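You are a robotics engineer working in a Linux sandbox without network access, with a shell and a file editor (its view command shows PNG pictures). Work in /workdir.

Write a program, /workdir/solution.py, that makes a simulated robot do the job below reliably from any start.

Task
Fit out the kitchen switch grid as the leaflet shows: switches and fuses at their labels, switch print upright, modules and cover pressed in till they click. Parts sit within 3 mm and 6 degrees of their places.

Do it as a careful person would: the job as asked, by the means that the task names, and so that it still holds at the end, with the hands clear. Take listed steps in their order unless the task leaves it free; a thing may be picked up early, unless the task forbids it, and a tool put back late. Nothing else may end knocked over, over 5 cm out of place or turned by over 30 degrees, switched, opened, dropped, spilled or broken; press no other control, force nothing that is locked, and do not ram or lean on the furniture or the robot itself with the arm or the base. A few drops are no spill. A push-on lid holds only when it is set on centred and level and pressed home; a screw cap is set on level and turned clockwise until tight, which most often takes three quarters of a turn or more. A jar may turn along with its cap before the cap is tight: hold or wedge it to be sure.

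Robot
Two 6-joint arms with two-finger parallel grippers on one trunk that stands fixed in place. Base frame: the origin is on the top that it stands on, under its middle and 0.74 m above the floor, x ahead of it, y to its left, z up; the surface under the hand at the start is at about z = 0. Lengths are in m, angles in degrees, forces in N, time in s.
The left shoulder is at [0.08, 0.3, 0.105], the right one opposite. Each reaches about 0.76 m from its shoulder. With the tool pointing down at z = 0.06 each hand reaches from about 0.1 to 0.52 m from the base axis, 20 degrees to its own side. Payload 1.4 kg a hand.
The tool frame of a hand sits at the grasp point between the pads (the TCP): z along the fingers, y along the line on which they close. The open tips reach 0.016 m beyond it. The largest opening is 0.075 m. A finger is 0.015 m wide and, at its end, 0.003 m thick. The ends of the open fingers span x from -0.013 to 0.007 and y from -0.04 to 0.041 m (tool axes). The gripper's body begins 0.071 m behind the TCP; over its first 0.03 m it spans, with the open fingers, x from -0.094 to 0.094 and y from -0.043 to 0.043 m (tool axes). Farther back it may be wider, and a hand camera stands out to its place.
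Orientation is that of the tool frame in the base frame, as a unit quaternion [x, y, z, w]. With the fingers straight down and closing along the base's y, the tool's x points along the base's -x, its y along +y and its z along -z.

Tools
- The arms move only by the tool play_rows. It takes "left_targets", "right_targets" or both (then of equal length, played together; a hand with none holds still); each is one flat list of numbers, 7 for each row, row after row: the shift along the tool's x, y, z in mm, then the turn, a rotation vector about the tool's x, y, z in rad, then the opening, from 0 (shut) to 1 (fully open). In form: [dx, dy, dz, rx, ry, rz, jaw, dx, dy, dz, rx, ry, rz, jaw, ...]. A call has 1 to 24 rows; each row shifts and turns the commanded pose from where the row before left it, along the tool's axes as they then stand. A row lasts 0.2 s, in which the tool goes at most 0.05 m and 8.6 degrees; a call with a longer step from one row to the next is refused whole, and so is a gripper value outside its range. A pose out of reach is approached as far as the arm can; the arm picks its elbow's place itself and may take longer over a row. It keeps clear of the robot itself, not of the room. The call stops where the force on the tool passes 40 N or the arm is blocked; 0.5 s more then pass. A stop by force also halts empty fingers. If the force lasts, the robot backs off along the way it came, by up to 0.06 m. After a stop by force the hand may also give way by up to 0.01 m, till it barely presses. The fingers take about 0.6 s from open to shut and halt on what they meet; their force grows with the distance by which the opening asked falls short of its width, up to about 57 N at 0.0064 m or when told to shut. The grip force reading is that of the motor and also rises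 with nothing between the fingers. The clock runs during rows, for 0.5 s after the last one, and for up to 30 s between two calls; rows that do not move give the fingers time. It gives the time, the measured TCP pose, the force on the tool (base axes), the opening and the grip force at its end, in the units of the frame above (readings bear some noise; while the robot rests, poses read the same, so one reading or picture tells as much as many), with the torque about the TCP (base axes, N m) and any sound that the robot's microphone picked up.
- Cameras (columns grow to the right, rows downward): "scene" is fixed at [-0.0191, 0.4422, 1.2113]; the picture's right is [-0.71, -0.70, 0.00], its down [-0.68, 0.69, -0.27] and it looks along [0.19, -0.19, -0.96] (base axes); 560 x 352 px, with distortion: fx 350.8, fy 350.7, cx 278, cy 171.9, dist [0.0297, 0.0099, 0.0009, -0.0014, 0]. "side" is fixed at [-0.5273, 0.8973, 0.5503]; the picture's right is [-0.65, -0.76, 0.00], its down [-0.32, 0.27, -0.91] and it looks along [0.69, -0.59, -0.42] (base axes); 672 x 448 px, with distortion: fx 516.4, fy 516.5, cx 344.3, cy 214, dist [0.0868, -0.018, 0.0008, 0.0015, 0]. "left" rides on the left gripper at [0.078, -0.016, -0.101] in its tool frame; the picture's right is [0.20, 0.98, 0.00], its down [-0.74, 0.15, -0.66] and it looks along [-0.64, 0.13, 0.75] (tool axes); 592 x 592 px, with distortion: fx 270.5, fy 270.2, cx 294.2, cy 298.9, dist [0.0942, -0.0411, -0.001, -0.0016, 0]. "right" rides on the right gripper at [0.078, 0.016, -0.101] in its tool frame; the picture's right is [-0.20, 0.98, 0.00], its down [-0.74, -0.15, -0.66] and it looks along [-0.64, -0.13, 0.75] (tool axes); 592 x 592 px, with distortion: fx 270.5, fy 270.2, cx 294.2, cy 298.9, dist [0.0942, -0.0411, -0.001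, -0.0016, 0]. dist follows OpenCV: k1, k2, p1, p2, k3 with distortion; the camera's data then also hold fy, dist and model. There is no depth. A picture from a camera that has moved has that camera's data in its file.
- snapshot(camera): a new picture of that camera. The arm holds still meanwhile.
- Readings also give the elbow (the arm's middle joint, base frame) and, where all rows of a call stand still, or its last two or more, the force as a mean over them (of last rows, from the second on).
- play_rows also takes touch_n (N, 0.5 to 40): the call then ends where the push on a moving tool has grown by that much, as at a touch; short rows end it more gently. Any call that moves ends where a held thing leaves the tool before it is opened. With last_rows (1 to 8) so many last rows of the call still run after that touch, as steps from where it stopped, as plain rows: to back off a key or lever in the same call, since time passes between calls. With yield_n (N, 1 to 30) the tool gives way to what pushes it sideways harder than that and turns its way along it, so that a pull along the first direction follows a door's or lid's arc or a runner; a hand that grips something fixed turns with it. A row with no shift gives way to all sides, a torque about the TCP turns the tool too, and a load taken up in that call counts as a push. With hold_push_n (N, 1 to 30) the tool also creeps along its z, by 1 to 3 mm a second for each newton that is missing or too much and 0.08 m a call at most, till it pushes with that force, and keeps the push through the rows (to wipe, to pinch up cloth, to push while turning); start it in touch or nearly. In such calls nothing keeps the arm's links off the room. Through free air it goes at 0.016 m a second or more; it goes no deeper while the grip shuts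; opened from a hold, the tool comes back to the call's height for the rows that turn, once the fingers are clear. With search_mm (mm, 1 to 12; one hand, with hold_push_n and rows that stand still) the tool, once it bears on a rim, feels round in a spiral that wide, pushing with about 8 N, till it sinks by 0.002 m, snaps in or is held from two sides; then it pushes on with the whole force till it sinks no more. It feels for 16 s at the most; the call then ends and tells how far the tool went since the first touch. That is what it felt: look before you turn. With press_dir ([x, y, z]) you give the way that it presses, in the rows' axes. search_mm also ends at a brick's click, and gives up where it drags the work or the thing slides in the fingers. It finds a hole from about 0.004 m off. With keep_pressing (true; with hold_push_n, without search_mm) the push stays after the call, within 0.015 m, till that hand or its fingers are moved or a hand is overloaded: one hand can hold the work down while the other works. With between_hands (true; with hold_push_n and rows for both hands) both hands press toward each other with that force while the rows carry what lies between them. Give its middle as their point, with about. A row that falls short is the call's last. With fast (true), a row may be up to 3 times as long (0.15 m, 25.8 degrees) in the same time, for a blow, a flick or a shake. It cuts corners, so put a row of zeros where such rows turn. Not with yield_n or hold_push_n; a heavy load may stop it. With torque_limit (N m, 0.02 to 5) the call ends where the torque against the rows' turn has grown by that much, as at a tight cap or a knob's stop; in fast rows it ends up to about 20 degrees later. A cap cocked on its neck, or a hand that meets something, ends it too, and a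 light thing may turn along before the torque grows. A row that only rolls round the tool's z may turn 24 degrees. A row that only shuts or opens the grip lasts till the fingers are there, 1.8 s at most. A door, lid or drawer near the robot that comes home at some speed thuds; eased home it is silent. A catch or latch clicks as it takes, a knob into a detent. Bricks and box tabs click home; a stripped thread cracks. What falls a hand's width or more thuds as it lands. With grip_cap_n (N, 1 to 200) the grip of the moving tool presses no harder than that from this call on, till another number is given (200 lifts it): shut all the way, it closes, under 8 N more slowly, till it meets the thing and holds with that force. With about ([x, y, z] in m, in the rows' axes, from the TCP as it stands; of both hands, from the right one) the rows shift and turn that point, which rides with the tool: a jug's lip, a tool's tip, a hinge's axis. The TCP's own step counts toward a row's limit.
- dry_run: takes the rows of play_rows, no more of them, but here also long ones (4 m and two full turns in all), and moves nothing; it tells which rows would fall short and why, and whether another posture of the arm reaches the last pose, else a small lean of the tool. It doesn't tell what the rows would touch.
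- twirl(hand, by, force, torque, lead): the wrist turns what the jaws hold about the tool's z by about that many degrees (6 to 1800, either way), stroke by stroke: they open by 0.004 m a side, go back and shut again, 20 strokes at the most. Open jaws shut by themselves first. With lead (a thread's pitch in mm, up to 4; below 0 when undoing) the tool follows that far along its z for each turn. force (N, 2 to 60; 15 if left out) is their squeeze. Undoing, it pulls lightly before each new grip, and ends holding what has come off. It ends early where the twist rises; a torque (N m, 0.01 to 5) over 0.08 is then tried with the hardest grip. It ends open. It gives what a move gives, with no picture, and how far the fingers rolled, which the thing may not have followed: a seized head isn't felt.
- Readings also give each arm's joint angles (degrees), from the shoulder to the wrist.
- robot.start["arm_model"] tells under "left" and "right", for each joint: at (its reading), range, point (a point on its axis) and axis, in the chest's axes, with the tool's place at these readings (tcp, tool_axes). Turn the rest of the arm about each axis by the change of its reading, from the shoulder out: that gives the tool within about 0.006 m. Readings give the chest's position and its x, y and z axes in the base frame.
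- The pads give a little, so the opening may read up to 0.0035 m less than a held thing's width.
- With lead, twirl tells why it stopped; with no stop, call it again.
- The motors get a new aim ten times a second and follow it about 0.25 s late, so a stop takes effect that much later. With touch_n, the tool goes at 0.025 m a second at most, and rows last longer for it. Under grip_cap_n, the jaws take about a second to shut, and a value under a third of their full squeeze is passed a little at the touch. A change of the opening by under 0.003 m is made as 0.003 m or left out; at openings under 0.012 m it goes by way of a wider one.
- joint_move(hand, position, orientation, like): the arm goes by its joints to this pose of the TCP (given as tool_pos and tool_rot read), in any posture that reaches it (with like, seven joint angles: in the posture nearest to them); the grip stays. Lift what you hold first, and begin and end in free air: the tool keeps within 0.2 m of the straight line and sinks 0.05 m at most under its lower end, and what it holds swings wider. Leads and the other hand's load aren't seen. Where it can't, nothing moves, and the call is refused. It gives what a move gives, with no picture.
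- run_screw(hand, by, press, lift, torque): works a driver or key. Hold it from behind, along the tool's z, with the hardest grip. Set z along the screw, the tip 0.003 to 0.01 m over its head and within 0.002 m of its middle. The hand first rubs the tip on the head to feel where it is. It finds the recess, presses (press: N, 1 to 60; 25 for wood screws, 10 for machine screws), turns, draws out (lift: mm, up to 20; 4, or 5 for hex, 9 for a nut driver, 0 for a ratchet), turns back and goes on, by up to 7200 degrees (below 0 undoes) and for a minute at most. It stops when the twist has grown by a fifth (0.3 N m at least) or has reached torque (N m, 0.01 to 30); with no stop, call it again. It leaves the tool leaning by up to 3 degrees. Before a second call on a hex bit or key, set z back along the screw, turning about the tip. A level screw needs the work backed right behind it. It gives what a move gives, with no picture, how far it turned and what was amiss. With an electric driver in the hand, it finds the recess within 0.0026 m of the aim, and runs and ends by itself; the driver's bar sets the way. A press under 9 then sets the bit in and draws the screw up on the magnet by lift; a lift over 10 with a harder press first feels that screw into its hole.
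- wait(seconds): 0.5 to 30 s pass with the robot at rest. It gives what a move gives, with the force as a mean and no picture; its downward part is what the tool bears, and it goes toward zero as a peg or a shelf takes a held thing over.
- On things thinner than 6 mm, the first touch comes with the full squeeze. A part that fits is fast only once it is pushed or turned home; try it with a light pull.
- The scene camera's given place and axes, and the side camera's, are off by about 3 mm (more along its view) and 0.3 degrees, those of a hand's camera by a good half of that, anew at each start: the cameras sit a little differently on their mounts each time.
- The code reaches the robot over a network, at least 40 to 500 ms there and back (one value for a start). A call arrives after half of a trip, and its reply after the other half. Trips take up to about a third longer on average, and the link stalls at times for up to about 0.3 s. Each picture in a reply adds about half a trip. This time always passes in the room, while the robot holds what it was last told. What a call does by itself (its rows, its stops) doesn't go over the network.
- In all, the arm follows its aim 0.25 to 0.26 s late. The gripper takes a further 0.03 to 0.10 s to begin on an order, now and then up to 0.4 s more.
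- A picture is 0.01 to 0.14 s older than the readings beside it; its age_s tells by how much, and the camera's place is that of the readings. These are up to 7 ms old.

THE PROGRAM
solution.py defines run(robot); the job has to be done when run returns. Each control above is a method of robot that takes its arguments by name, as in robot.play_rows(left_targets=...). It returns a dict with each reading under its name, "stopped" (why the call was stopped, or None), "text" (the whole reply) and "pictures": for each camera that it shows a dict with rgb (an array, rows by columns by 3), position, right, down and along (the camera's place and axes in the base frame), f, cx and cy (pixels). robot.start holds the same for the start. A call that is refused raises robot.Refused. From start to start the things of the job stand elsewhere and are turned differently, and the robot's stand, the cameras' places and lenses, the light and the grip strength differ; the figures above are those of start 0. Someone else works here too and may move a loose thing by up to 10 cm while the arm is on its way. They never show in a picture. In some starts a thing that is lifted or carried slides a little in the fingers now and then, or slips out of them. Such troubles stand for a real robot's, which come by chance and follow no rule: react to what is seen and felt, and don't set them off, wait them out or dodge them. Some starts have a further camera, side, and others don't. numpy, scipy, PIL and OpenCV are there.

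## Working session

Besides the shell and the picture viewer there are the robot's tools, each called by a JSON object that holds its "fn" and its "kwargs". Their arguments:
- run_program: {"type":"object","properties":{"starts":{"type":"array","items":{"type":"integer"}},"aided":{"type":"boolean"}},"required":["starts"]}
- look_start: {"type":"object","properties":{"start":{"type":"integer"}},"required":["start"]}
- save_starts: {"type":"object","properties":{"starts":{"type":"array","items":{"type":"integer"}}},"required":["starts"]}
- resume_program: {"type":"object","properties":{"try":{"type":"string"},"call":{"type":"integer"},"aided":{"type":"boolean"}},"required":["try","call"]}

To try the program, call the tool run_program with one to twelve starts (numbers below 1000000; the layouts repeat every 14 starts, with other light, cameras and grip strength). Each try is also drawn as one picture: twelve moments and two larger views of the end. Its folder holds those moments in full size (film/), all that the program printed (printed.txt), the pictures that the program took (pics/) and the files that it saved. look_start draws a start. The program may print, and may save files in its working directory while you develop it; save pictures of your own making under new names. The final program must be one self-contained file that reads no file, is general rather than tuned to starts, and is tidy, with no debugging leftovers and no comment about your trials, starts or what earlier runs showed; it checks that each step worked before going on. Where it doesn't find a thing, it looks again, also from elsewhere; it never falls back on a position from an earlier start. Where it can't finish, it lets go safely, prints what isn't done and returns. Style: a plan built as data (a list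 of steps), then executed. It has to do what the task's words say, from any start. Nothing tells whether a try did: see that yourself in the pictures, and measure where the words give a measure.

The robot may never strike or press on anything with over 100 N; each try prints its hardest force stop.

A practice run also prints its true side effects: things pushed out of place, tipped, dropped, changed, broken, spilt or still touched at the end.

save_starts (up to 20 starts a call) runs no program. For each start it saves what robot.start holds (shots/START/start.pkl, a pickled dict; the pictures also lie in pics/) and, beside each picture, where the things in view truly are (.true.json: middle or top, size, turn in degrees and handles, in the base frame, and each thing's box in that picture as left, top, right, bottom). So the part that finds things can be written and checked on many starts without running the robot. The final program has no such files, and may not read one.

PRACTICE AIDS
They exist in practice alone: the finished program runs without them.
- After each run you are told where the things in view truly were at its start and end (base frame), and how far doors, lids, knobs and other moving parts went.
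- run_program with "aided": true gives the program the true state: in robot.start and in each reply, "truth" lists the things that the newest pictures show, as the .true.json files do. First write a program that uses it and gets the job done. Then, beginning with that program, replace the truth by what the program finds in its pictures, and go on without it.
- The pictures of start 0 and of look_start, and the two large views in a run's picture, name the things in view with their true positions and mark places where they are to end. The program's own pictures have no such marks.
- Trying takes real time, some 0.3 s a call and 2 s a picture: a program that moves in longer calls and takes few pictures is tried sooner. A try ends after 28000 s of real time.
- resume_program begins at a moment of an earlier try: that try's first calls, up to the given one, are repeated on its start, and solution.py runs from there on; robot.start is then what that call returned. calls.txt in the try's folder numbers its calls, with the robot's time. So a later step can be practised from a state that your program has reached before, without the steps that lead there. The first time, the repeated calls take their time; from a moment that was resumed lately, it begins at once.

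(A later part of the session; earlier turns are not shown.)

```bash
cd /workdir && cat parts/30_vision.py parts/40_things.py
```

```text
# ---------------------------------------------------------------- seeing

# Ranges of log brightness, red over green and green over blue, each relative to the bench's wood.
COLOURS = {
    "wood": ((-1.3, 0.5), (-0.06, 0.08), (-0.08, 0.14)),
    "red": ((-1.8, 0.4), (0.42, 2.0), (-0.35, 0.25)),
    "brown": ((-1.7, 0.1), (0.12, 0.38), (-0.15, 0.35)),
    "yellow": ((-1.4, 0.5), (-0.15, 0.25), (0.45, 2.5)),
    "green": ((-1.8, 0.3), (-1.3, -0.33), (-0.15, 0.6)),
    "blue": ((-1.8, 0.3), (-0.9, -0.18), (-1.3, -0.44)),
    "black": ((-3.0, -0.7), (-0.24, -0.03), (-0.38, -0.1)),
    "grey": ((-1.1, 0.05), (-0.24, -0.06), (-0.36, -0.14)),
    "white": ((-0.45, 1.2), (-0.24, -0.06), (-0.36, -0.13)),
    "light": ((-0.9, 1.2), (-0.24, -0.05), (-0.38, -0.12)),
    "plain": ((-3.0, 1.2), (-0.24, -0.05), (-0.38, -0.12)),
}
COLOUR_FADE = np.array([0.15, 0.04, 0.04], np.float32)

Fit = namedtuple("Fit", "T info score")


def sample(image, uv):
    flat = uv.reshape(-1, 2).astype(np.float32)
    padded = np.vstack([flat, np.zeros((-len(flat) % 1024, 2), np.float32)]).reshape(-1, 1024, 2)
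    out = cv2.remap(image, padded, None, cv2.INTER_LINEAR, borderMode=cv2.BORDER_REPLICATE)
    return out.reshape((-1,) + image.shape[2:])[:len(flat)].reshape(uv.shape[:-1] + image.shape[2:])


def hidden(points, eye, solids, grow):
    """Which points have one of the solids, grown by so much, between them and the eye."""
    out = np.zeros(len(points), bool)
    for planes in solids:
        a = planes[:, :3] @ points.T + (planes[:, 3:] - grow)
        b = planes[:, :3] @ eye[:, None] + (planes[:, 3:] - grow)
        cut = a / np.where(a == b, 1, a - b)
        enter = np.where((a > 0) & (b <= 0), cut, 0).max(0)
        leave = np.where((a <= 0) & (b > 0), cut, 1).min(0)
        out |= (enter < leave) & ~((a > 0) & (b > 0)).any(0)
    return out


def edge_field(image, blur):
    """Per pixel, how clearly an edge runs there, as the cosine and sine of twice its normal's angle."""
    soft = cv2.GaussianBlur(image, (0, 0), blur)
    gain = blur / 8 / (4 + 0.05 * soft.mean(2, keepdims=True))
    gx, gy = cv2.Sobel(soft, -1, 1, 0) * gain, cv2.Sobel(soft, -1, 0, 1) * gain
    xx, xy, yy = (gx * gx).sum(2), (gx * gy).sum(2), (gy * gy).sum(2)
    return np.stack([xx - yy, 2 * xy], -1) / (xx + yy + 0.5)[..., None]


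def edge_code(along):
    """What edge_field reads on an edge that runs this way."""
    x, y = along[..., 0], along[..., 1]
    return np.stack([y * y - x * x, -2 * x * y], -1) / (x * x + y * y + 1e-12)[..., None]


def camera_pose(picture):
    axes = np.array([picture["right"], picture["down"], picture["along"]]).T
    return pose(Rotation.from_matrix(axes).as_matrix(), picture["position"])


class View:
    """A picture, the camera's pose T and the solids (in the camera's frame) that stand in its way."""

    def __init__(self, picture, T=None, blockers=()):
        self.rgb = np.asarray(picture["rgb"])
        self.focal = np.array([picture["f"], picture.get("fy", picture["f"])])
        self.centre = np.array([picture["cx"], picture["cy"]])
        self.dist = picture.get("dist", (0,) * 5)
        self.T = camera_pose(picture) if T is None else T
        self.blockers = list(blockers)
        self.fields = {}

    @cached_property
    def image(self):
        return cv2.GaussianBlur(self.rgb.astype(np.float32), (0, 0), 0.6)

    @cached_property
    def wood(self):
        points = move(inv(self.T), lattice(np.linspace(0.03, 0.5, 40), np.linspace(-0.8, 0.8, 120)))
        points = points[self.sees(points)]
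        points = points[np.argsort(np.linalg.norm(points, axis=1))[:1500]]
        tones = self.tones(sample(self.image, self.pixels(points)), 0) if len(points) else np.zeros((0, 3))
        tones = tones[(tones[:, 2] > 0.2) & (tones[:, 2] < 0.6) & (tones[:, 1] < 0.36)]
        if len(tones) < 10:
            return np.array([4.8, 0.19, 0.33], np.float32)
        return np.r_[np.percentile(tones[:, 0], 65), np.median(tones[:, 1:], 0)].astype(np.float32)

    def tones(self, rgb, reference=None):
        log = np.log(rgb + 8)
        tones = np.stack([log.mean(-1), log[..., 0] - log[..., 1], log[..., 1] - log[..., 2]], -1)
        return tones - (self.wood if reference is None else reference)

    def likeness(self, rgb, colour):
        low, high = np.array(COLOURS[colour], np.float32).T
        tones = self.tones(rgb)
        return np.exp(-0.5 * (((tones - np.clip(tones, low, high)) / COLOUR_FADE) ** 2).sum(-1))

    def field(self, colour, blur):
        """The blurred likeness to a colour or, for None, the edge field."""
        if (colour, blur) not in self.fields:
            self.fields[colour, blur] = (edge_field(self.image, blur) if colour is None else
                                         cv2.GaussianBlur(self.likeness(self.image, colour), (0, 0), blur))
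        return self.fields[colour, blur]

    def pixels(self, points):
        x, y = (np.clip(points[..., k] / np.maximum(points[..., 2], 1e-3), -1.4, 1.4) for k in (0, 1))
        k1, k2, p1, p2, k3 = self.dist
        r2 = x * x + y * y
        g = 1 + r2 * (k1 + r2 * (k2 + r2 * k3))
        return np.stack([x * g + 2 * p1 * x * y + p2 * (r2 + 2 * x * x),
                         y * g + p1 * (r2 + 2 * y * y) + 2 * p2 * x * y], -1) * self.focal + self.centre

    def sees(self, points):
        uv = self.pixels(points)
        seen = (points[:, 2] > 0.02) & (uv > 3).all(1) & (uv < np.array(self.rgb.shape[1::-1]) - 4).all(1)
        seen[seen] = ~hidden(points[seen], np.zeros(3), self.blockers, 0.3 * MM)
        return seen

    def shown(self, shape, T):
        """The numbers of the edge pieces that show when the shape stands at T in the camera's frame."""
        index = np.flatnonzero(self.sees(move(T, shape.points)) & (shape.weights > 0))
        return index[~hidden(shape.points[index], inv(T)[:3, 3], shape.solids, -0.15 * MM)]

    def tones_at(self, points):
        return self.tones(sample(self.image, self.pixels(points)))

    def stands_out(self, shape, T, colour):
        """How much more of the colour shows within the shape's outline than round it."""
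        inside = np.zeros(self.rgb.shape[:2], np.uint8)
        for corners in shape.corners:
            hull = cv2.convexHull((self.pixels(move(T, corners)) * 8).round().astype(np.int32))
            cv2.fillConvexPoly(inside, hull, 1, shift=3)
        rim = cv2.dilate(inside, np.ones((9, 9))) - cv2.dilate(inside, np.ones((3, 3)))
        like = self.field(colour, 0.5)
        return cv2.mean(like, cv2.erode(inside, np.ones((3, 3))))[0] - cv2.mean(like, rim)[0]

    def edges_near(self, uv, along, reach):
        """Normals of the given edge pieces, and offsets and strengths of the picture's edges along them."""
        normal = along[:, ::-1] * (-1, 1) / (np.linalg.norm(along, axis=1, keepdims=True) + 1e-9)
        offsets = np.arange(-reach - 1, reach + 1.01, 0.5)
        spots = (uv[:, None, None] + offsets[:, None, None] * normal[:, None, None]
                 + np.linspace(-0.4, 0.4, 5)[:, None] * along[:, None, None])
        profile = sample(self.image, spots).mean(2)
        slope = np.linalg.norm(profile[:, 2:] - profile[:, :-2], axis=2) / np.sqrt(3)
        before, here, after = slope[:, :-2], slope[:, 1:-1], slope[:, 2:]
        strength = np.maximum(here - 0.8, 0) / (1.5 + 0.03 * profile[:, 2:-2].mean(2))
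        strength *= (here > before) & (here >= after)
        offsets = offsets[2:-2] + 0.25 * (before - after) / np.minimum(before - 2 * here + after, -1e-6)
        best = np.argsort(-strength, axis=1)[:, :4]
        strength = np.take_along_axis(strength, best, 1)
        return normal, np.where(strength > 0, np.take_along_axis(offsets, best, 1), 0), strength / (1 + strength)

    def refine(self, shape, T, prior, cov, stages=((4, 1.5), (2.5, 0.8), (2, 0.5))):
        """Fits the shape's edges to the picture from T on, given a prior pose and its covariance."""
        stiffness = np.linalg.inv(cov)
        for reach, sigma in stages:
            index = self.shown(shape, T)
            if len(index) < 12:
                return Fit(prior, np.zeros((6, 6)), 0.0)
            points, steps = shape.points[index], shape.steps[index]
            uv = self.pixels(move(T, points))
            along = self.pixels(move(T, points + steps / 2)) - self.pixels(move(T, points - steps / 2))
            normal, offsets, strength = self.edges_near(uv, along, reach)
            weights = shape.weights[index] * np.minimum(1, np.linalg.norm(along, axis=1) / 5)
            J = np.stack([((self.pixels(move(T @ twist(d), points)) - uv) * normal).sum(1) / 1e-5
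                          for d in np.eye(6) * 1e-5], 1)
            x, gone = np.zeros(6), untwist(inv(prior) @ T)
            for _ in range(6):
                share = strength * np.exp(-0.5 * ((offsets - (J @ x)[:, None]) / sigma) ** 2)
                share *= (weights / (4 * sigma ** 2) / (share.sum(1) + 0.15))[:, None]
                info = J.T @ (J * share.sum(1)[:, None])
                x = np.linalg.solve(info + stiffness, J.T @ (share * offsets).sum(1) - stiffness @ gone)
            T = T @ twist(x)
        matched = (strength * np.exp(-0.5 * ((offsets - (J @ x)[:, None]) / 0.7) ** 2)).max(1)
        return Fit(T, info, matched @ weights / weights.sum())

    def search(self, shape, T, cov, paint=(), blurs=(3, 2, 1.5, 1, 1), tries=400):
        """Random search, coarse to fine, for the pose near T at which edges and paint match best."""
        index = self.shown(shape, T)
        if len(index) < 12:
            return T
        index = index[np.linspace(0, len(index) - 1, min(200, len(index))).astype(int)]
        points, steps, weights = shape.points[index], shape.steps[index], shape.weights[index]
        paint = [(colour, spots[self.sees(move(T, spots))]) for colour, spots in paint]
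        random, mean = np.random.default_rng(0), np.zeros(6)
        for k, blur in enumerate(blurs):
            x = random.multivariate_normal(mean, cov, tries * (1 if k else 3), method="eigh")
            x[0] = mean
            R = (T[:3, :3] @ Rotation.from_rotvec(x[:, 3:]).as_matrix()).transpose(0, 2, 1)
            origin = move(T, x[:, :3])[:, None]
            uv = self.pixels(points @ R + origin)
            code = edge_code(self.pixels((points + steps) @ R + origin) - uv)
            score = (sample(self.field(None, blur), uv) * code).sum(-1) @ weights / weights.sum()
            for colour, spots in paint:
                if len(spots):
                    score += sample(self.field(colour, blur), self.pixels(spots @ R + origin)).mean(1) / 3
            order = np.argsort(-score)
            mean, cov = x[order[:10]].mean(0), 0.25 * cov + 0.8 * np.cov(x[order[:tries // 20]].T)
        return T @ twist(mean)

    def track(self, shape, T, cov, paint=(), **search):
        """The better of two fits: one from T itself and one from where a search leads."""
        starts = (T, self.search(shape, T, cov, paint, **search))
        return max((self.refine(shape, start, T, cov) for start in starts), key=lambda fit: fit.score)

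    def plan(self, middle, half, step):
        """The picture laid flat on the level plane through a point (rows along y), and where it is seen."""
        xs, ys = (np.arange(-round(h / step), round(h / step) + 1) * step for h in np.broadcast_to(half, 2))
        points = move(inv(self.T), lattice(xs, ys) + middle)
        flat = sample(self.image, self.pixels(points)).reshape(len(ys), len(xs), 3)
        return flat, self.sees(points).reshape(flat.shape[:2])


# ---------------------------------------------------------------- the things and how to find them

# pose: the tool's, in the thing's frame; cost: of fitting the thing so; askew: by how much the jaws must turn it.
Grip = namedtuple("Grip", "pose width lean cost askew", defaults=(0,))
DOWN = pose(np.diag([-1, 1, -1]))
TIP = 0.016                                          # of the fingers, beyond the TCP
NEVER = np.inf


def block_grips(end, tips, widths, offset, fit=lambda angle, lean: NEVER):
    """Grips on one end of a module or carrier. A positive lean lowers the camera; the fingers' sloping edge
    is on the other side, so the offset moves them away from there."""
    for angle, lean in itertools.product((0, 180, 90, 270), (0, 10, -10, 20, -20, 30, -30, 40, -40, 50, -50, 70, 90)):
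        tip = shift(offset * np.clip(1 - lean / 20, -1, 1.4) * MM, 0, -(tips + 6 * abs(np.sin(lean * DEG))) * MM)
        G = end @ turn(z=angle * DEG) @ DOWN @ tip @ turn(y=-lean * DEG) @ shift(z=-TIP)
        yield Grip(G, widths[angle % 180 > 0] * MM, lean, fit(angle, lean))


def loose_grips(tips):
    """Grips at a slant and off the middle, for a thing in a tight spot."""
    for angle, askew, lean, x in itertools.product((0, 90, 180, 270), (0, 20, -20, 40, -40), (0, -10, -20, -30, -40), (0, -7)):
        tip = shift(x * MM, 0, -(tips + 6 * abs(np.sin(lean * DEG))) * MM)
        G = turn(z=(angle + askew) * DEG) @ DOWN @ tip @ turn(y=-lean * DEG) @ shift(z=-TIP)
        yield Grip(G, 42 * MM, lean, NEVER, abs(askew) + 1)


def plate_grips():
    """Grips on the bar between a plate's windows."""
    for angle, lean, x in itertools.product((0, 180), (0, 10, -10, 20, -20, 30), (0, -15, 15)):
        G = shift(x * MM, 0, (3 * abs(np.sin(lean * DEG)) - 1) * MM) @ turn(z=angle * DEG) @ DOWN @ turn(y=-lean * DEG)
        yield Grip(G @ shift(z=-TIP), 32.4 * MM, lean, abs(lean) / 10 + abs(x) / 10)


def module_fit(angle, lean):
    return abs(lean) / 10 if angle % 180 == 0 and -10 <= lean <= 30 else NEVER


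def carrier_fit(angle, lean):
    return abs(lean) / 10 if angle % 180 == 0 and -20 <= lean <= 30 else NEVER


OVER = turn(x=np.pi)
MODULE_GRIPS = [*block_grips(np.eye(4), FLANGE + 3, (34.4, 23.4), 3.5, module_fit), *loose_grips(FLANGE + 3),
                *block_grips(OVER, -14, (38.2, 20.8), 3.5)]
CARRIER_GRIPS = [*block_grips(np.eye(4), STEM + 1.5, (31, 16), 2, carrier_fit), *block_grips(OVER, -16, (27.8, 9.8), 0)]



def rocker(xs, ys):
    points = lattice(xs, ys, 37.15)
    return (points + np.outer(points[:, 1], (0, 0, 0.116))) * MM


def plate_face(z):
    return lattice(np.linspace(-90, 90, 13), (-62, 0, 62), z) * MM


# rest: the height of its foot where it is laid out; face: points on its top; tilts: its turns when it lies on its
# side or on its end.
Form = namedtuple("Form", "shape rest face grips tilts")
SWITCH = Form(draw_switch(), 0, rocker(np.linspace(-7, 7, 6), np.linspace(-11, 11, 10)), MODULE_GRIPS, (84, 79))
HOLDER = Form(draw_holder(), 0, lattice((-9, 9), np.linspace(-15, 15, 12), HEAD) * MM, MODULE_GRIPS, (84, 79))
CARRIER = Form(draw_carrier(), 8, lattice(np.linspace(-6, 6, 9), np.linspace(-13, 13, 18), CAP) * MM, CARRIER_GRIPS, (82, 86))
FRAME = Form(draw_plate(100, 71, 4), RAILS, plate_face(4), list(plate_grips()), ())
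COVER = Form(draw_plate(104, 74, 5), RAILS, plate_face(5), list(plate_grips()), ())
GRID = Form(draw_grid(), GRID_TOP, None, [], ())
POCKET = lattice((-2, 0, 2), np.linspace(-9, 9, 7), HEAD) * MM

Thing = namedtuple("Thing", "name form colour")
Find = namedtuple("Find", "W score colour")
BENCH = np.array([(0.03, -0.85), (0.53, 0.85)])


def hue(thing):
    return "plain" if thing.colour in ("black", "grey", "white") else thing.colour


def bounds(shape):
    corners = np.vstack(shape.corners)
    return corners.min(0), corners.max(0)


def middle(shape):
    return np.mean(bounds(shape), 0)


def radius(shape):
    low, high = bounds(shape)
    return np.linalg.norm((high - low)[:2]) / 2


def rod(a, b, thickness):
    """A convex solid round the line from a to b."""
    ball = np.array([p for p in itertools.product((-1, 0, 1), repeat=3) if np.abs(p).sum() == 2]) * 0.85 * thickness
    return np.unique(ConvexHull(np.vstack([a + ball, b + ball])).equations.round(6), axis=0)


def spots(view, thing):
    """Places on the bench where a patch of the thing's colour and size shows, each with a score."""
    size = radius(thing.form.shape)
    step, z = size / 8, thing.form.rest * MM + bounds(thing.form.shape)[1][2] * 0.75
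    centre = np.r_[BENCH.mean(0), z]
    flat, seen = view.plan(centre, np.ptp(BENCH, axis=0) / 2 + size, step)
    like = view.likeness(flat, thing.colour) * seen
    core, surround = (cv2.GaussianBlur(like, (0, 0), s) / (cv2.GaussianBlur(seen.astype(np.float32), (0, 0), s) + 0.15)
                      for s in (2.7, 8))
    score = core - 1.2 * surround
    rows, columns = np.nonzero((score == cv2.dilate(score, np.ones((9, 9)))) & (score > 0.08))
    places = centre + np.c_[columns - score.shape[1] // 2, rows - score.shape[0] // 2, 0 * rows] * step
    found = [(s, p) for s, p in zip(score[rows, columns], places) if (p[:2] > BENCH[0]).all() and (p[:2] < BENCH[1]).all()]
    return sorted(found, key=lambda spot: -spot[0])


def stencil(view, shape, W, centre, step, half):
    """What a plan of the view holds if the shape stands at W: its outline against a rim round it, and its edges."""
    eye = view.T[:3, 3]

    def flatten(points):
        rays = move(W, points) - eye
        return (eye + rays * (centre[2] - eye[2]) / rays[:, 2:] - centre)[:, :2] / step + half

    inside = np.zeros((2 * half + 1,) * 2, np.uint8)
    for corners in shape.corners:
        cv2.fillConvexPoly(inside, cv2.convexHull((flatten(corners) * 8).round().astype(np.int32)), 1, shift=3)
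    rim = cv2.dilate(inside, np.ones((7, 7))) - inside
    out = np.zeros(inside.shape + (3,), np.float32)
    out[..., 0] = inside / max(inside.sum(), 1) - rim / max(rim.sum(), 1)
    index = np.flatnonzero(~hidden(shape.points, move(inv(W), eye), shape.solids, -0.15 * MM))
    uv, weights = flatten(shape.points[index]), shape.weights[index]
    code = edge_code(flatten(shape.points[index] + shape.steps[index]) - uv) * (weights / weights.sum())[:, None]
    column, row = np.clip(uv.round().astype(int), 0, 2 * half).T
    np.add.at(out[..., 1:], (row, column), code)
    return out


def match(view, thing, place, rests, play=0.5, turns=18):
    """Rough poses of the thing near a place, best first; rests are the ways in which it may stand."""
    shape = thing.form.shape
    size = radius(shape)
    step, eye = size / 22, view.T[:3, 3]
    slant = min(np.linalg.norm((eye - place)[:2]) / (eye - place)[2], 3)
    half, margin = round((size + slant * np.ptp(bounds(shape), axis=0)[2]) / step) + 5, round(play * size / step)
    flat, seen = view.plan(place, (half + margin) * step, step)
    evidence = np.dstack([view.likeness(flat, hue(thing)) - 0.4, edge_field(flat, 1.1)]) * seen[..., None]
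    finds = []
    for rest, yaw in itertools.product(rests, np.arange(turns) * np.pi / turns):
        W = shift(*place[:2]) @ turn(z=yaw - np.pi) @ rest
        pattern = stencil(view, shape, W, place, step, half)
        _, score, _, (u, v) = cv2.minMaxLoc(cv2.matchTemplate(evidence, pattern, cv2.TM_CCORR))
        colour = (evidence[v:v + 2 * half + 1, u:u + 2 * half + 1, 0] * pattern[..., 0]).sum()
        finds.append(Find(shift((u - margin) * step, (v - margin) * step) @ W, score, colour))
    return sorted(finds, key=lambda find: -find.score)
```

```bash
cd /workdir && cat parts/50_arm.py parts/60_eyes.py
```

```text
# ---------------------------------------------------------------- an arm

AXES = np.array([(0, 0, 1), (0, 1, 0), (0, 1, 0), (0, 1, 0), (1, 0, 0), (0, 0, 1)], float)
SQUARE = np.array([0, 0, 90, 90, 90, 0]) * DEG    # readings with upper arm upright, forearm level, tool down
STIFFNESS = np.array([80, 80, 80, 10, 10, 10.0])  # of the joints, N m a radian
FRICTION = np.array([0.25, 0.45, 0.45, 0.3, 0.3, 0.3]) * DEG
PLAY = np.array([0.15, 0, 0, 0, 0.05, 0.04]) * DEG  # of the joints that no weight holds to one side
WIDEST = 0.075
FINGERTIPS = np.array(ring(6, 40, 16)) * MM
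GRIPPER_BALLS = np.array([(0, 0, -6, 23), (-36, 0, -50, 83), (86, 0, -82, 25)]) * MM    # as the robot guards itself
GRIPPER_BODY = np.vstack([lattice((-78, -43, -8), np.linspace(-88, 88, 9), -62), lattice(-86, (-35, 0, 35), (-100, -150)),
                          lattice((60, 98), (-36, 0, 36), (-85, -125))]) * MM


def chain(axes, points, angles):
    """The motions of an arm's base and links when its joints are turned by these angles."""
    frames = [np.eye(4)]
    for axis, point, angle in zip(axes, points, angles):
        R = rot(axis * angle)
        frames.append(frames[-1] @ pose(R, point - R @ point))
    return frames


class Linkage:
    """An arm's geometry. Its angles q count from the square posture, about AXES."""

    def __init__(self, start, hand):
        model = start["arm_model"][hand]
        chest = pose(np.array(start["chest axes"]).T, start["chest position"])
        self.used = [k for k, axis in enumerate(model["axis"]) if any(axis)]
        axes = np.array(model["axis"])[self.used] @ chest[:3, :3].T
        axes /= np.linalg.norm(axes, axis=1, keepdims=True)
        points = move(chest, np.array(model["point"])[self.used])
        frames = chain(axes, points, SQUARE - np.array(model["at"])[self.used] * DEG)
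        self.points = np.array([move(T, p) for T, p in zip(frames, points)])
        self.signs = np.sign([T[:3, :3] @ a @ b for T, a, b in zip(frames, axes, AXES)])
        self.home = pose(np.diag([-1, 1, -1]), move(frames[-1] @ chest, model["tcp"]))
        self.low, self.high = np.sort(self.signs * (np.array(model["range"])[self.used].T * DEG - SQUARE), axis=0)
        self.base = self.points[0] * (1, 1, 0)
        self.wrist = np.array([self.points[5, 0], self.base[1], self.points[4, 2]])

    def angles(self, readings):
        return self.signs * (np.array(readings)[self.used] * DEG - SQUARE)

    def frames(self, q):
        return chain(AXES, self.points, q)

    def forward(self, q):
        return self.frames(q)[-1] @ self.home

    def screws(self, q):
        """The twist of the tool, about the base frame's origin, for a turn of each joint."""
        return np.array([adjoint(T) @ np.r_[skew(p) @ a, a] for T, p, a in zip(self.frames(q), self.points, AXES)]).T

    def torques(self, q, point, force):
        return np.r_[force, skew(point) @ force] @ self.screws(q)

    def weight(self, q):
        """Roughly what gravity loads each joint with."""
        frames, p = self.frames(q), self.points
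        masses = ((0, p[0]), (1.2, (p[1] + p[2]) / 2), (1.0, (p[2] + p[3]) / 2), (0.45, p[4]), (0.4, p[5]),
                  (0.7, move(self.home, (0.005, 0, -0.1))))
        loads = np.array([9.81 * m * np.r_[0, 0, -1, -y, x, 0]
                          for m, (x, y, _) in ((m, move(T, at)) for T, (m, at) in zip(frames[1:], masses))])
        return (np.cumsum(loads[::-1], 0)[::-1] * self.screws(q).T).sum(1)

    def inverse(self, T):
        """The angles, elbow up, for a pose of the tool; None beyond its reach."""
        motion = T @ inv(self.home)
        x, y, z = move(motion, self.wrist) - self.base
        yaw = np.arctan2(y, x)
        R = rot((0, 0, -yaw)) @ motion[:3, :3]
        pitch, side, roll = np.arctan2(R[0, 2], R[2, 2]), -np.arcsin(R[1, 2]), np.arctan2(R[1, 0], R[1, 1])
        shoulder, elbow, knuckle, wrist = ((p - self.base) @ (1, 0, 1j) for p in (*self.points[1:4], self.wrist))
        upper, fore = elbow - shoulder, knuckle - elbow
        span = np.hypot(x, y) + 1j * z - (wrist - knuckle) * np.exp(-1j * pitch) - shoulder
        cosine = (abs(span) ** 2 - abs(upper) ** 2 - abs(fore) ** 2) / (2 * abs(upper * fore))
        if abs(cosine) > 0.985:
            return None
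        bend = np.arccos(cosine) - np.angle(upper / fore)
        lift = np.angle((upper + fore * np.exp(-1j * bend)) / span)
        return np.array([yaw, lift, bend, pitch - lift - bend, side, roll])

    def rods(self, q):
        """The arm as rods: both ends and a radius each."""
        frames = self.frames(q)
        shoulder, elbow, knuckle = (move(frames[k], self.points[k]) for k in (1, 2, 3))
        tool = frames[-1] @ self.home
        return [(self.base, shoulder, 0.045), (shoulder, elbow, 0.04), (elbow, knuckle, 0.04),
                (knuckle, move(tool, (-0.044, 0, -0.1)), 0.05)]


class Arm:
    """Moves an arm whose soft joints trail their aim and truly stand somewhat off their readings."""

    def __init__(self, robot, hand):
        self.robot, self.hand = robot, hand
        self.links = Linkage(robot.start, hand)
        self.errors = np.zeros(24)    # six each: joints' offsets, their sag for each N m, the base's and the tool's pose
        self.lag = np.array([-FRICTION, FRICTION])
        self.jaw, self.heard, self.adrift, self.busy = 1.0, "", True, True
        self.outline = FINGERTIPS     # with the corners of what it holds, in the tool's frame
        self.parked = np.array([0.25 * np.sign(self.links.base[1]), -0.25, 0.1, -0.9, 0, 0])
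        self.q = self.links.angles(robot.start[hand + "_joint angles"])
        self.read(robot.start)
        self.barred = []              # readings that the robot would not take
        self.aim, self.goal, self.slack = self.motors, self.q, np.zeros(6)
        self.camera_as_read = inv(self.links.forward(self.motors)) @ camera_pose(robot.start["pictures"][hand])
        self.camera = self.camera_as_read

    def read(self, reply):
        """Takes the readings in; the tool's position refines the joint angles, which are rounded coarsely."""
        q = self.links.angles(reply[self.hand + "_joint angles"])
        place, screws = self.links.forward(q)[:3, 3], self.links.screws(q)
        J = screws[:3] - skew(place) @ screws[3:]
        self.take_up(q + J.T @ np.linalg.solve(J @ J.T + 0.01 * np.eye(3), reply[self.hand + "_tool_pos"] - place))
        self.opening = reply[self.hand + "_opening"]
        self.force = np.array(reply[self.hand + "_contact_force"])

    def take_up(self, motors):
        self.motors, self.q = motors, np.clip(self.q, motors - PLAY, motors + PLAY)

    def error_terms(self, q):
        """The twist of the tool, about the base frame's origin, that each of the errors makes."""
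        screws = self.links.screws(q)
        return np.hstack([screws, screws * self.links.weight(q), adjoint(shift(*self.links.base)), adjoint(self.tool(q))])

    def faults(self, q):
        """What the errors add to the joints' angles, before the arm and after it."""
        offsets, sag, base, tool = self.errors.reshape(4, 6)
        foot = shift(*self.links.base)
        return offsets + sag * self.links.weight(q), foot @ twist(base) @ inv(foot), twist(tool)

    def tool(self, q=None):
        """Where the tool truly is at these readings."""
        q = self.q if q is None else q
        angles, before, after = self.faults(q)
        return before @ self.links.forward(q + angles) @ after

    def solve(self, T):
        """The readings at which the tool truly is at T; None beyond its reach."""
        _, before, after = self.faults(self.q)
        q = self.links.inverse(inv(before) @ T @ inv(after))
        return None if q is None else q - self.faults(q - self.errors[:6])[0]

    def snap(self):
        picture = self.robot.snapshot(camera=self.hand)["pictures"][self.hand]
        q = self.links.inverse(camera_pose(picture) @ inv(self.camera_as_read))
        self.take_up(self.motors if q is None else q)
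        view = View(picture, self.tool() @ self.camera, draw_fingers(self.opening).placed(inv(self.camera)))
        view.q = self.q
        return view

    def rows(self, path):
        poses = [self.links.forward(q) for q in path]
        return [np.r_[untwist(inv(a) @ b) / (MM, MM, MM, 1, 1, 1), self.jaw] for a, b in zip(poses, poses[1:])]

    def accepts(self, path):
        """Whether the robot would go through these readings."""
        rows = self.rows([self.aim] + path[::-1][::len(path) // 24 + 1][::-1])
        return "fall short" not in self.robot.dry_run(**{self.hand + "_targets": np.ravel(rows).tolist()})["text"]

    def play(self, aims, **options):
        """Sends the joints' aims as rows, as finely cut as rows must be."""
        rows, last = [], self.aim
        for aim in aims:
            distance, angle = apart(self.links.forward(last), self.links.forward(aim))
            count = int(max(distance / 0.035, angle / (6.5 * DEG), np.abs(aim - last).max() / (7 * DEG))) + 1
            rows += self.rows(np.linspace(last, aim, count + 1))
            last = aim
        self.heard = ""
        for first in range(0, len(rows), 24):
            reply = self.robot.play_rows(**{self.hand + "_targets": np.ravel(rows[first:first + 24]).tolist()}, **options)
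            self.read(reply)
            self.heard += str(reply.get("heard", ""))
            if reply["stopped"] or "out of reach" in reply["text"]:
                if not reply["stopped"]:
                    self.barred.append(last)
                self.aim, self.goal, self.slack, self.adrift = self.motors, self.q, np.zeros(6), True
                raise Trouble(reply["stopped"] or "the arm fell short")
        self.aim = last

    def follow(self, path, push=None):
        """Goes through these readings, leading each joint by its friction; push adds torques to each step."""
        aims = []
        for q, torque in zip(path, np.zeros(len(path)) if push is None else push):
            self.slack = np.clip(self.slack + 3 * (q - self.goal), *self.lag)
            self.goal = q
            aims.append(np.clip(q + self.slack + torque / STIFFNESS, self.links.low, self.links.high))
        self.play(aims)

    def take_stock(self):
        """After a move in free air: learns how far each joint trailed, and goes on from where it is."""
        trailed = np.clip(self.aim - self.q, -4 * FRICTION, 4 * FRICTION)
        self.lag += 0.6 * (trailed - self.lag) * (self.lag == self.slack)
        self.lag = self.lag.mean(0) + np.outer((-0.5, 0.5), np.maximum(self.lag[1] - self.lag[0], FRICTION))
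        self.goal, self.slack = self.q, trailed

    def line(self, T, step=0.012):
        """Readings along the straight way from the present goal to T."""
        start = self.tool(self.goal)
        distance, angle = apart(start, T)
        way = untwist(inv(start) @ T)
        path = [self.solve(start @ twist(way * s)) for s in np.linspace(0, 1, int(max(distance / step, angle / 0.1)) + 2)[1:]]
        if any(q is None for q in path):
            raise Trouble("the way leads out of reach")
        return path

    def glide(self, T, step=0.012):
        path = self.line(T, step)
        self.follow(path + path[-1:])
        self.take_stock()

    def settle(self, T, point, within):
        """Creeps up to T until the given point of the tool is level with its place to within so much."""
        for _ in range(7):
            miss = move(self.tool(), point) - move(T, point)
            if np.linalg.norm(miss * (1, 1, 0.5)) < within and apart(self.tool(), T)[1] < 0.7 * DEG:
                return
            self.follow(self.line(T))
            self.take_stock()

    def set_jaws(self, opening):
        self.jaw = float(np.clip(opening / WIDEST, 0, 1))
        self.play([self.aim])

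    def anchor(self):
        """Gives the robot an outright aim again, after a stop has left it unknown."""
        T = self.links.forward(self.goal)
        try:
            self.read(self.robot.joint_move(hand=self.hand, position=T[:3, 3].tolist(),
                                            orientation=Rotation.from_matrix(T[:3, :3]).as_quat().tolist()))
        except self.robot.Refused:
            return
        self.aim, self.slack, self.adrift = self.goal, np.zeros(6), False


# ---------------------------------------------------------------- knowing where things are

UNMODELLED = spread(0.5, 0.5, 0.5, 0.2, 0.2, 0.2)    # of the tool's pose, beyond the joints' errors
ARM_DOUBT = np.r_[np.array([1, 1, 1, 2.2, 2.2, 2.2, 0, 0.12, 0.2, 0.4, 0.4, 0]) * DEG,
                  np.diag(spread(8, 8, 4, 0.6, 0.6, 0)) ** 0.5, np.diag(spread(1.2, 1.2, 1.5, 0.25, 0.25, 0.25)) ** 0.5]
GOOD_FIT = 0.3
CRUISE = 0.085                                       # what a travelling hand and its load stay above
GRID_PAINT = [
    ("black", np.array([((k - 2.5) * PITCH + dx, side * y, 0) for k in range(6) for dx in (-5, 5)
                        for side in (-1, 1) for y in (24, 34, 44)]) * MM),
    ("light", np.array([(side * x, y, 0) for side in (-1, 1) for x in (82, 96) for y in range(-60, 61, 15)]
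                      + [(x, side * 62, 0) for side in (-1, 1) for x in range(-75, 76, 15)]) * MM),
    ("wood", np.array([(side * 112, y, -30) for side in (-1, 1) for y in range(-60, 61, 15)]
                      + [(x, side * 82, -30) for side in (-1, 1) for x in range(-75, 76, 15)]) * MM),
]


def paint_match(view, W):
    """How well the least well matched of the empty grid's colours shows, with the grid at W."""
    shares = []
    for colour, points in GRID_PAINT:
        seen = move(inv(view.T) @ W, points)
        seen = seen[view.sees(seen) & ~hidden(points, move(inv(W), view.T[:3, 3]), GRID.shape.solids, -0.5 * MM)]
        shares.append(view.likeness(sample(view.image, view.pixels(seen)), colour).sum() / (len(seen) + 8) if len(seen) else 0)
    return min(shares)


def gap(points, a, b):
    """Distances of the points from the line between a and b."""
    along = np.clip((points - a) @ (b - a) / ((b - a) @ (b - a)), 0, 1)
    return np.linalg.norm(points - a - np.outer(along, b - a), axis=1)


class Bench:
    """The arms, the grid with what is fitted in it, and one filter for the arms' errors and the grid's pose."""

    def __init__(self, robot):
        self.robot = robot
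        self.arms = [Arm(robot, hand) for hand in ("left", "right")]
        self.cov = np.diag(np.r_[ARM_DOUBT, ARM_DOUBT, 0.008, 0.008, 0.001, 0, 0, 3 * DEG] ** 2)
        self.grid, self.assembly = None, GRID.shape
        self.calibrated = []

    def other(self, arm):
        return self.arms[1 - self.arms.index(arm)]

    def scene(self, picture=None):
        """A view of the fixed camera, with the robot's own parts as blockers."""
        view = View(picture or self.robot.snapshot(camera="scene")["pictures"]["scene"])
        rods = [(np.zeros(3), np.array([0, 0, 0.05]), 0.05), (np.zeros(3), np.array([0, 0, 0.9]), 0.025)]
        for arm in self.arms:
            rods += arm.links.rods(arm.q) + [(*move(arm.tool(), [(-0.03, y, -0.07), (0.03, 0, -0.08)]), 0.05)
                                             for y in (-0.03, 0.03)]
            rods.append((arm.links.base + (-0.01, -0.08, 0), arm.links.base + (-0.01, 0.08, 0), 0.045))
        view.blockers = [rod(*r) @ view.T for r in rods]
        return view

    def measure(self, arm, view, shape, W=None, doubt=0, good=GOOD_FIT, **search):
        """Fits a shape that is expected at W (None: the grid) and learns from it. Gives the pose as this
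        arm sees it from here, or None."""
        own = slice(24 * self.arms.index(arm), 24 * self.arms.index(arm) + 24)
        H = np.zeros((6, len(self.cov)))
        if W is None:
            W, H[:, -6:] = self.grid, np.eye(6)
        H[:, own] = -adjoint(inv(W)) @ arm.error_terms(view.q)
        view.T = arm.tool(view.q) @ arm.camera
        expected = inv(view.T) @ W
        cov = H @ self.cov @ H.T + doubt + carried(UNMODELLED, inv(W) @ arm.tool(view.q))
        fit = view.track(shape, expected, cov, **search)
        if fit.score < good:
            return None
        gain = self.cov @ H.T @ np.linalg.inv(cov)
        change = gain @ untwist(inv(expected) @ fit.T)
        self.cov -= gain @ (cov - np.linalg.inv(fit.info + np.linalg.inv(cov))) @ gain.T
        self.cov[own, own] += np.diag((0.01 * ARM_DOUBT) ** 2)
        for each, errors in zip(self.arms, change[:-6].reshape(2, 24)):
            each.errors = each.errors + errors
        self.grid = self.grid @ twist(change[-6:])
        view.T = arm.tool(view.q) @ arm.camera
        return view.T @ fit.T

    def clearance(self, arm, q):
        """Roughly how far the gripper stays from the rest of the robot, with the other arm parked."""
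        balls, radii = move(arm.tool(q), GRIPPER_BALLS[:, :3]), GRIPPER_BALLS[:, 3]
        other, foot = self.other(arm), arm.links.base
        (_, shoulder, _), (_, elbow, _) = arm.links.rods(q)[:2]
        rods = [(foot + (0, 0, 0.05), shoulder, 0.032), (shoulder, elbow, 0.015), (np.zeros(3), np.array([0, 0, 0.9]), 0.064)]
        rods += [(each.links.base + (-0.01, -0.072, 0.013), each.links.base + (-0.01, 0.072, 0.013), 0.042) for each in self.arms]
        rods += other.links.rods(other.parked)[:3]
        return min((gap(balls, a, b) - radii - r).min() for a, b, r in rods)

    def allows(self, arm, q, spare=3 * DEG, clearance=-0.015):
        """Whether the arm can take these readings with its gripper clear of the bench, the grid and the robot."""
        if q is None or (q < arm.links.low + spare).any() or (q > arm.links.high - spare).any():
            return False
        if any(np.abs(q - barred).max() < 3 * DEG for barred in arm.barred):
            return False
        return self.room(move(arm.tool(q), GRIPPER_BODY), 0.022).min() > 0.005 and self.clearance(arm, q) > clearance

    def room(self, points, cover):
        """How far the points are from the grid, and from the bench were it covered so high."""
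        points, heights = move(inv(self.grid), points), points[:, 2]
        boxes = ((0.1, 0.07, 0), (0.08, 0.055, cover))
        return np.min([heights - cover] + [np.linalg.norm(np.maximum(np.c_[np.abs(points[:, :2]), points[:, 2]] - box, 0), axis=1)
                                           for box in boxes], 0)

    def raised(self, arm, q):
        """Readings near q at which the hand and its load are at travelling height."""
        high = np.r_[q[0], arm.links.inverse(shift(*arm.links.base + (0.34, 0, 0.15)) @ turn(y=-8 * DEG) @ DOWN)[1:4],
                     q[4] / 2, q[5]]
        for candidate in np.linspace(q, high, 15):
            if move(arm.tool(candidate), arm.outline)[:, 2].min() > CRUISE - MM:
                break
        return candidate

    def lifted(self, arm, q):
        """Readings on the way straight up from q, to travelling height or as far as the arm can."""
        T, path = arm.tool(q), [q]
        rise = CRUISE - move(T, arm.outline)[:, 2].min()
        for z in np.linspace(0, rise, int(rise / 0.015) + 2)[1:] if rise > 0 else ():
            q = arm.solve(shift(z=z) @ T)
            if not self.allows(arm, q, DEG):
                break
            path.append(q)
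        return path

    def route(self, arm, goal):
        """Up, over all that lies on the bench, and down to the given readings."""
        if self.other(arm).busy:
            self.park(self.other(arm))
        up, down = self.lifted(arm, arm.goal), self.lifted(arm, goal)[::-1]
        count = int(np.abs(down[0] - up[-1]).max() / (6 * DEG)) + 2
        return up[1:] + [self.raised(arm, q) for q in np.linspace(up[-1], down[0], count)] + down

    def travel(self, arm, goal):
        path, arm.busy = self.route(arm, goal), True
        arm.follow(path + [goal])
        if arm.adrift:
            arm.anchor()
        arm.take_stock()

    def park(self, arm):
        arm.busy, other = False, self.other(arm)
        busy, other.busy = other.busy, False
        self.travel(arm, arm.parked)
        arm.busy, other.busy = False, busy

    def viewpoint(self, arm, place, spin=0.0):
        """Readings at which the hand's camera has the place in view, with the hand spun about the upright."""
        x, y = place[:2] - arm.links.base[:2]
        reach, bearing = np.hypot(x, y), np.arctan2(y, x)
        near = move(shift(*place), ring(0.03, 0.03, 0) + [(0, 0, 0)])
        blockers, best = draw_fingers(WIDEST).solids, (np.inf, None)
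        options = itertools.product(np.arange(-0.09, 0.4, 0.03), (0, 0.04, -0.04, 0.08, -0.08), (0, 12, 24, 36))
        for cost, back, aside, lean in sorted((20 * abs(b) + 30 * abs(a) + l / 20, b, a, l) for b, a, l in options):
            T = (shift(*arm.links.base) @ turn(z=bearing) @ shift(reach - back, aside, 0.125) @ turn(y=-lean * DEG)
                 @ turn(z=spin) @ DOWN)
            if cost < best[0] and T[0, 3] < 0.46 and self.allows(arm, arm.solve(T), clearance=0.015):
                seen = move(inv(T @ arm.camera), near)
                blind = hidden(move(inv(T), near), arm.camera[:3, 3], blockers, 0)
                blind |= (np.abs(seen[:, :2]) > seen[:, 2:]).any(1)
                best = min(best, (cost + 3 * blind.sum(), arm.solve(T)), key=lambda option: option[0])
        return best

    def look(self, arm, place, spin=0.0):
        goal = self.viewpoint(arm, place, spin)[1]
        if goal is None:
            return None
        arm.jaw = 1.0
        self.travel(arm, goal)
        return arm.snap()

    def grid_hints(self, view):
        """Poses that the grid may have in this view, the likeliest first."""
        thing = Thing("grid", GRID, "plain")
        poses = [match(view, thing, place, [shift(z=GRID_TOP * MM)], 0.7, 24)[0].W for _, place in spots(view, thing)[:6]]
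        T = inv(view.T)
        poses = [view.T @ view.search(GRID.shape, T @ W, spread(8, 8, 0.1, 0.1, 0.1, 5), GRID_PAINT, (1.5, 1, 1, 1))
                 for W in poses]
        return sorted(poses, key=lambda W: -paint_match(view, W))

    def calibrate(self, arm):
        """Looks at the grid from several sides, which tells the joints' errors; the fingers tell the camera's seat."""
        seats, seen = [], 0
        for spin, aside in ((0, 0), (0, 0.06), (50, 0), (95, -0.02), (-50, 0), (-95, 0.02)):
            view = self.look(arm, move(self.grid, (aside, 0.02, 0)), spin * DEG)
            if view is None:
                continue
            fingers = draw_fingers(arm.opening)
            fingers.solids, view.blockers = [], []
            fit = view.track(fingers, inv(arm.camera_as_read), spread(3, 2, 3, 0.1, 0.1, 0.1), blurs=(4, 3, 2, 1.5, 1, 1))
            if fit.score > 0.4:
                seats.append(untwist(fit.T @ arm.camera_as_read))
            view.blockers = draw_fingers(arm.opening).placed(fit.T)
            if seats:
                arm.camera = arm.camera_as_read @ inv(twist(np.median(seats, 0)))
            wide = dict(paint=GRID_PAINT, blurs=(8, 6, 4, 3, 2, 1.5, 1, 1), tries=800) if seen < 3 else {}
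            seen += self.measure(arm, view, self.assembly, **wide) is not None
        if seen < 2 or not seats:
            raise Trouble("the grid does not show clearly")
        self.calibrated.append(arm)
```

```bash
cd /workdir && cat parts/65_finder.py
```

```text
# ---------------------------------------------------------------- finding the loose things

ON_BENCH = spread(3, 3, 1.2, 0.5, 0.5, 6)
FLIP = turn(z=np.pi)


def print_contrast(view, T):
    """How strongly a line of print shows on the raised half of the rocker of a switch at T."""
    light = view.tones_at(move(T, rocker(np.linspace(-6, 6, 25), (1, 1.5, 5, 6, 7, 8, 11.5, 12))))[:, 0].reshape(8, -1)
    ground = light[[0, 1, 6, 7]].mean(0)
    return abs((light[2:6] - ground).mean()) + (light[2:6] - ground).std()


def upright(view, form, T):
    """Of a switch's two poses that look alike but for the print, the one that the print tells."""
    return max((T, T @ FLIP), key=lambda T: print_contrast(view, T)) if form is SWITCH else T


def genuine(view, thing, fit):
    """Whether what was fitted has the thing's own marks: its colour, and a pocket or print on its top."""
    form, T = thing.form, fit.T
    face = move(T, form.face)
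    seen = view.sees(face)
    if seen.mean() < 0.6:
        return False
    tones = view.tones_at(face[seen])
    tones = tones[np.argsort(tones[:, 0])]
    brightness, redness, _ = np.median(tones[:len(tones) // 2], 0)
    outline = view.stands_out(form.shape, T, hue(thing))
    hollow = np.median(view.tones_at(move(T, POCKET))[:, 0]) - np.median(view.tones_at(move(T, HOLDER.face))[:, 0]) < -0.55
    log('  genuine', view.n, thing.name, thing.colour, (view.T @ T)[:2, 3], np.array([fit.score, outline, brightness, redness, hollow, tones[-len(tones) // 12, 0] - brightness]))
    if form is SWITCH:
        ink = print_contrast(view, T)
        shade = hue(thing) != "plain" or (ink - brightness > 0.95) == (thing.colour == "black")
        return fit.score > 0.2 and outline > 0.5 and not hollow and ink > 0.14 and shade
    if form is HOLDER:
        return fit.score > 0.42 and outline > 0.15 and hollow and brightness > -0.4
    if form is CARRIER:
        colour = "red" if redness > 0.42 else "brown" if redness > 0.03 else "black"
        return fit.score > 0.33 and outline > 0.15 and colour == thing.colour and tones[-len(tones) // 12, 0] > brightness + 0.35
    return fit.score > 0.3 and outline > 0.35 and (brightness < -0.25) == (thing.colour == "black")


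class Finder(Bench):
    """Keeps the views that the hands have had of the bench, and finds things in them."""

    def __init__(self, robot):
        super().__init__(robot)
        self.views, self.main = [], None

    def find_grid(self):
        view = self.scene(self.robot.start["pictures"]["scene"])
        for W in self.grid_hints(view)[:3]:
            self.grid = W if np.sin(yaw_of(W)) < 0 else W @ FLIP
            self.main = min(self.arms, key=lambda arm: np.linalg.norm(arm.links.base - W[:3, 3]))
            self.calibrate(self.main)
            return

    def look(self, arm, place, spin=0.0):
        view = super().look(arm, place, spin)
        if view is not None:
            view.arm, view.place, view.spent, view.finds = arm, place, [], {}
            self.views.append(view)
        return view

    def inspect(self, place):
        """A view of the place from the arm that suits it best."""
        arm = min(self.arms, key=lambda arm: self.viewpoint(arm, place)[0] + 2 * (not arm.busy) + 2 * (arm not in self.calibrated))
        if arm not in self.calibrated:
            self.calibrate(arm)
        return self.look(arm, place)

    def recognise(self, view, thing, place):
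        """The thing's pose if this view shows it near the place."""
        shape, T = thing.form.shape, inv(view.T)
        finds = match(view, thing, place, [shift(z=thing.form.rest * MM)])[:3]
        poses = [upright(view, thing.form, T @ find.W) for find in finds if find.colour > 0.2]
        fits = [view.refine(shape, start, start, ON_BENCH + spread(0, 0, 6 * (thing.form is CARRIER) + 2, 1, 1, 0)) for start in poses]
        if not fits:
            return None
        best = max(fits, key=lambda fit: fit.score)
        best = best._replace(T=upright(view, thing.form, best.T))
        if best.score < 0.2 or not genuine(view, thing, best):
            return None
        W = view.T @ best.T
        return shift(*W[:3, 3]) @ turn(z=yaw_of(W))

    def on_grid(self, place):
        return (np.abs(move(inv(self.grid), place)[:2]) < (0.1, 0.07)).all()

    def on_robot(self, place):
        return any(np.linalg.norm((place - foot)[:2]) < 0.05 for foot in [np.zeros(3)] + [arm.links.base for arm in self.arms])

    def hints(self, view, thing):
        return [place for _, place in spots(view, thing) if not self.on_grid(place) and not self.on_robot(place)]

    def sightings(self, view, thing):
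        """The poses at which the view shows such a thing and where it may still be, the most central first."""
        key = thing.name, thing.colour
        if key not in view.finds:
            view.T = view.arm.tool(view.q) @ view.arm.camera
            finds = [W for W in (self.recognise(view, thing, place) for place in self.hints(view, thing)[:8]) if W is not None]
            view.finds[key] = sorted(finds, key=lambda W: np.linalg.norm(W[:3, 3] - view.place))
        return [W for W in view.finds[key] if all(np.linalg.norm((W[:3, 3] - place)[:2]) > 0.02 for place in view.spent)]

    def forget(self, place):
        for view in self.views:
            view.spent.append(place)

    def places_to_look(self, thing):
        yield from self.hints(self.scene(), thing)[:2]
        sweep = [np.array([x, self.grid[1, 3] + y, 0.02]) for y in (-0.2, 0.2, -0.42, 0.42, 0) for x in (0.17, 0.38)]
        yield from sorted(sweep, key=lambda place: max([0] + [k for k, view in enumerate(self.views)
                                                              if np.linalg.norm((view.place - place)[:2]) < 0.1]))

    def find(self, thing, lead=None):
        """The thing's pose in a new view from close by; lead is where to look first."""
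        places = self.places_to_look(thing)
        fresh = None if lead is None else self.inspect(lead)
        for _ in range(30):
            view, W = next(((view, W) for view in self.views[::-1] for W in self.sightings(view, thing)), (None, None))
            if W is not None and view is fresh and np.linalg.norm((W[:3, 3] - view.place)[:2]) < 0.04:
                W = self.measure(view.arm, view, thing.form.shape, W, ON_BENCH, good=0.2)
                if W is not None:
                    return W
            place = next(places, None) if W is None else move(W, middle(thing.form.shape))
            if place is None:
                break
            if W is not None:
                self.forget(place)
            fresh = self.inspect(place)
        raise Trouble(f"the {thing.name} is not to be seen")

    def bare(self, place, size):
        """Whether the newest view that takes in the place shows only wood round it; None if there is none."""
        for view in self.views[::-1]:
            if np.linalg.norm((view.place - place)[:2]) < 0.2:
                flat, seen = view.plan(place * (1, 1, 0), size, 0.003)
                if seen.mean() > 0.85:
                    foreign = (view.likeness(flat, "wood") < 0.02) | (np.linalg.norm(edge_field(flat, 1), axis=2) > 0.9)
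                    return foreign[seen].mean() < 0.03
        return None
```

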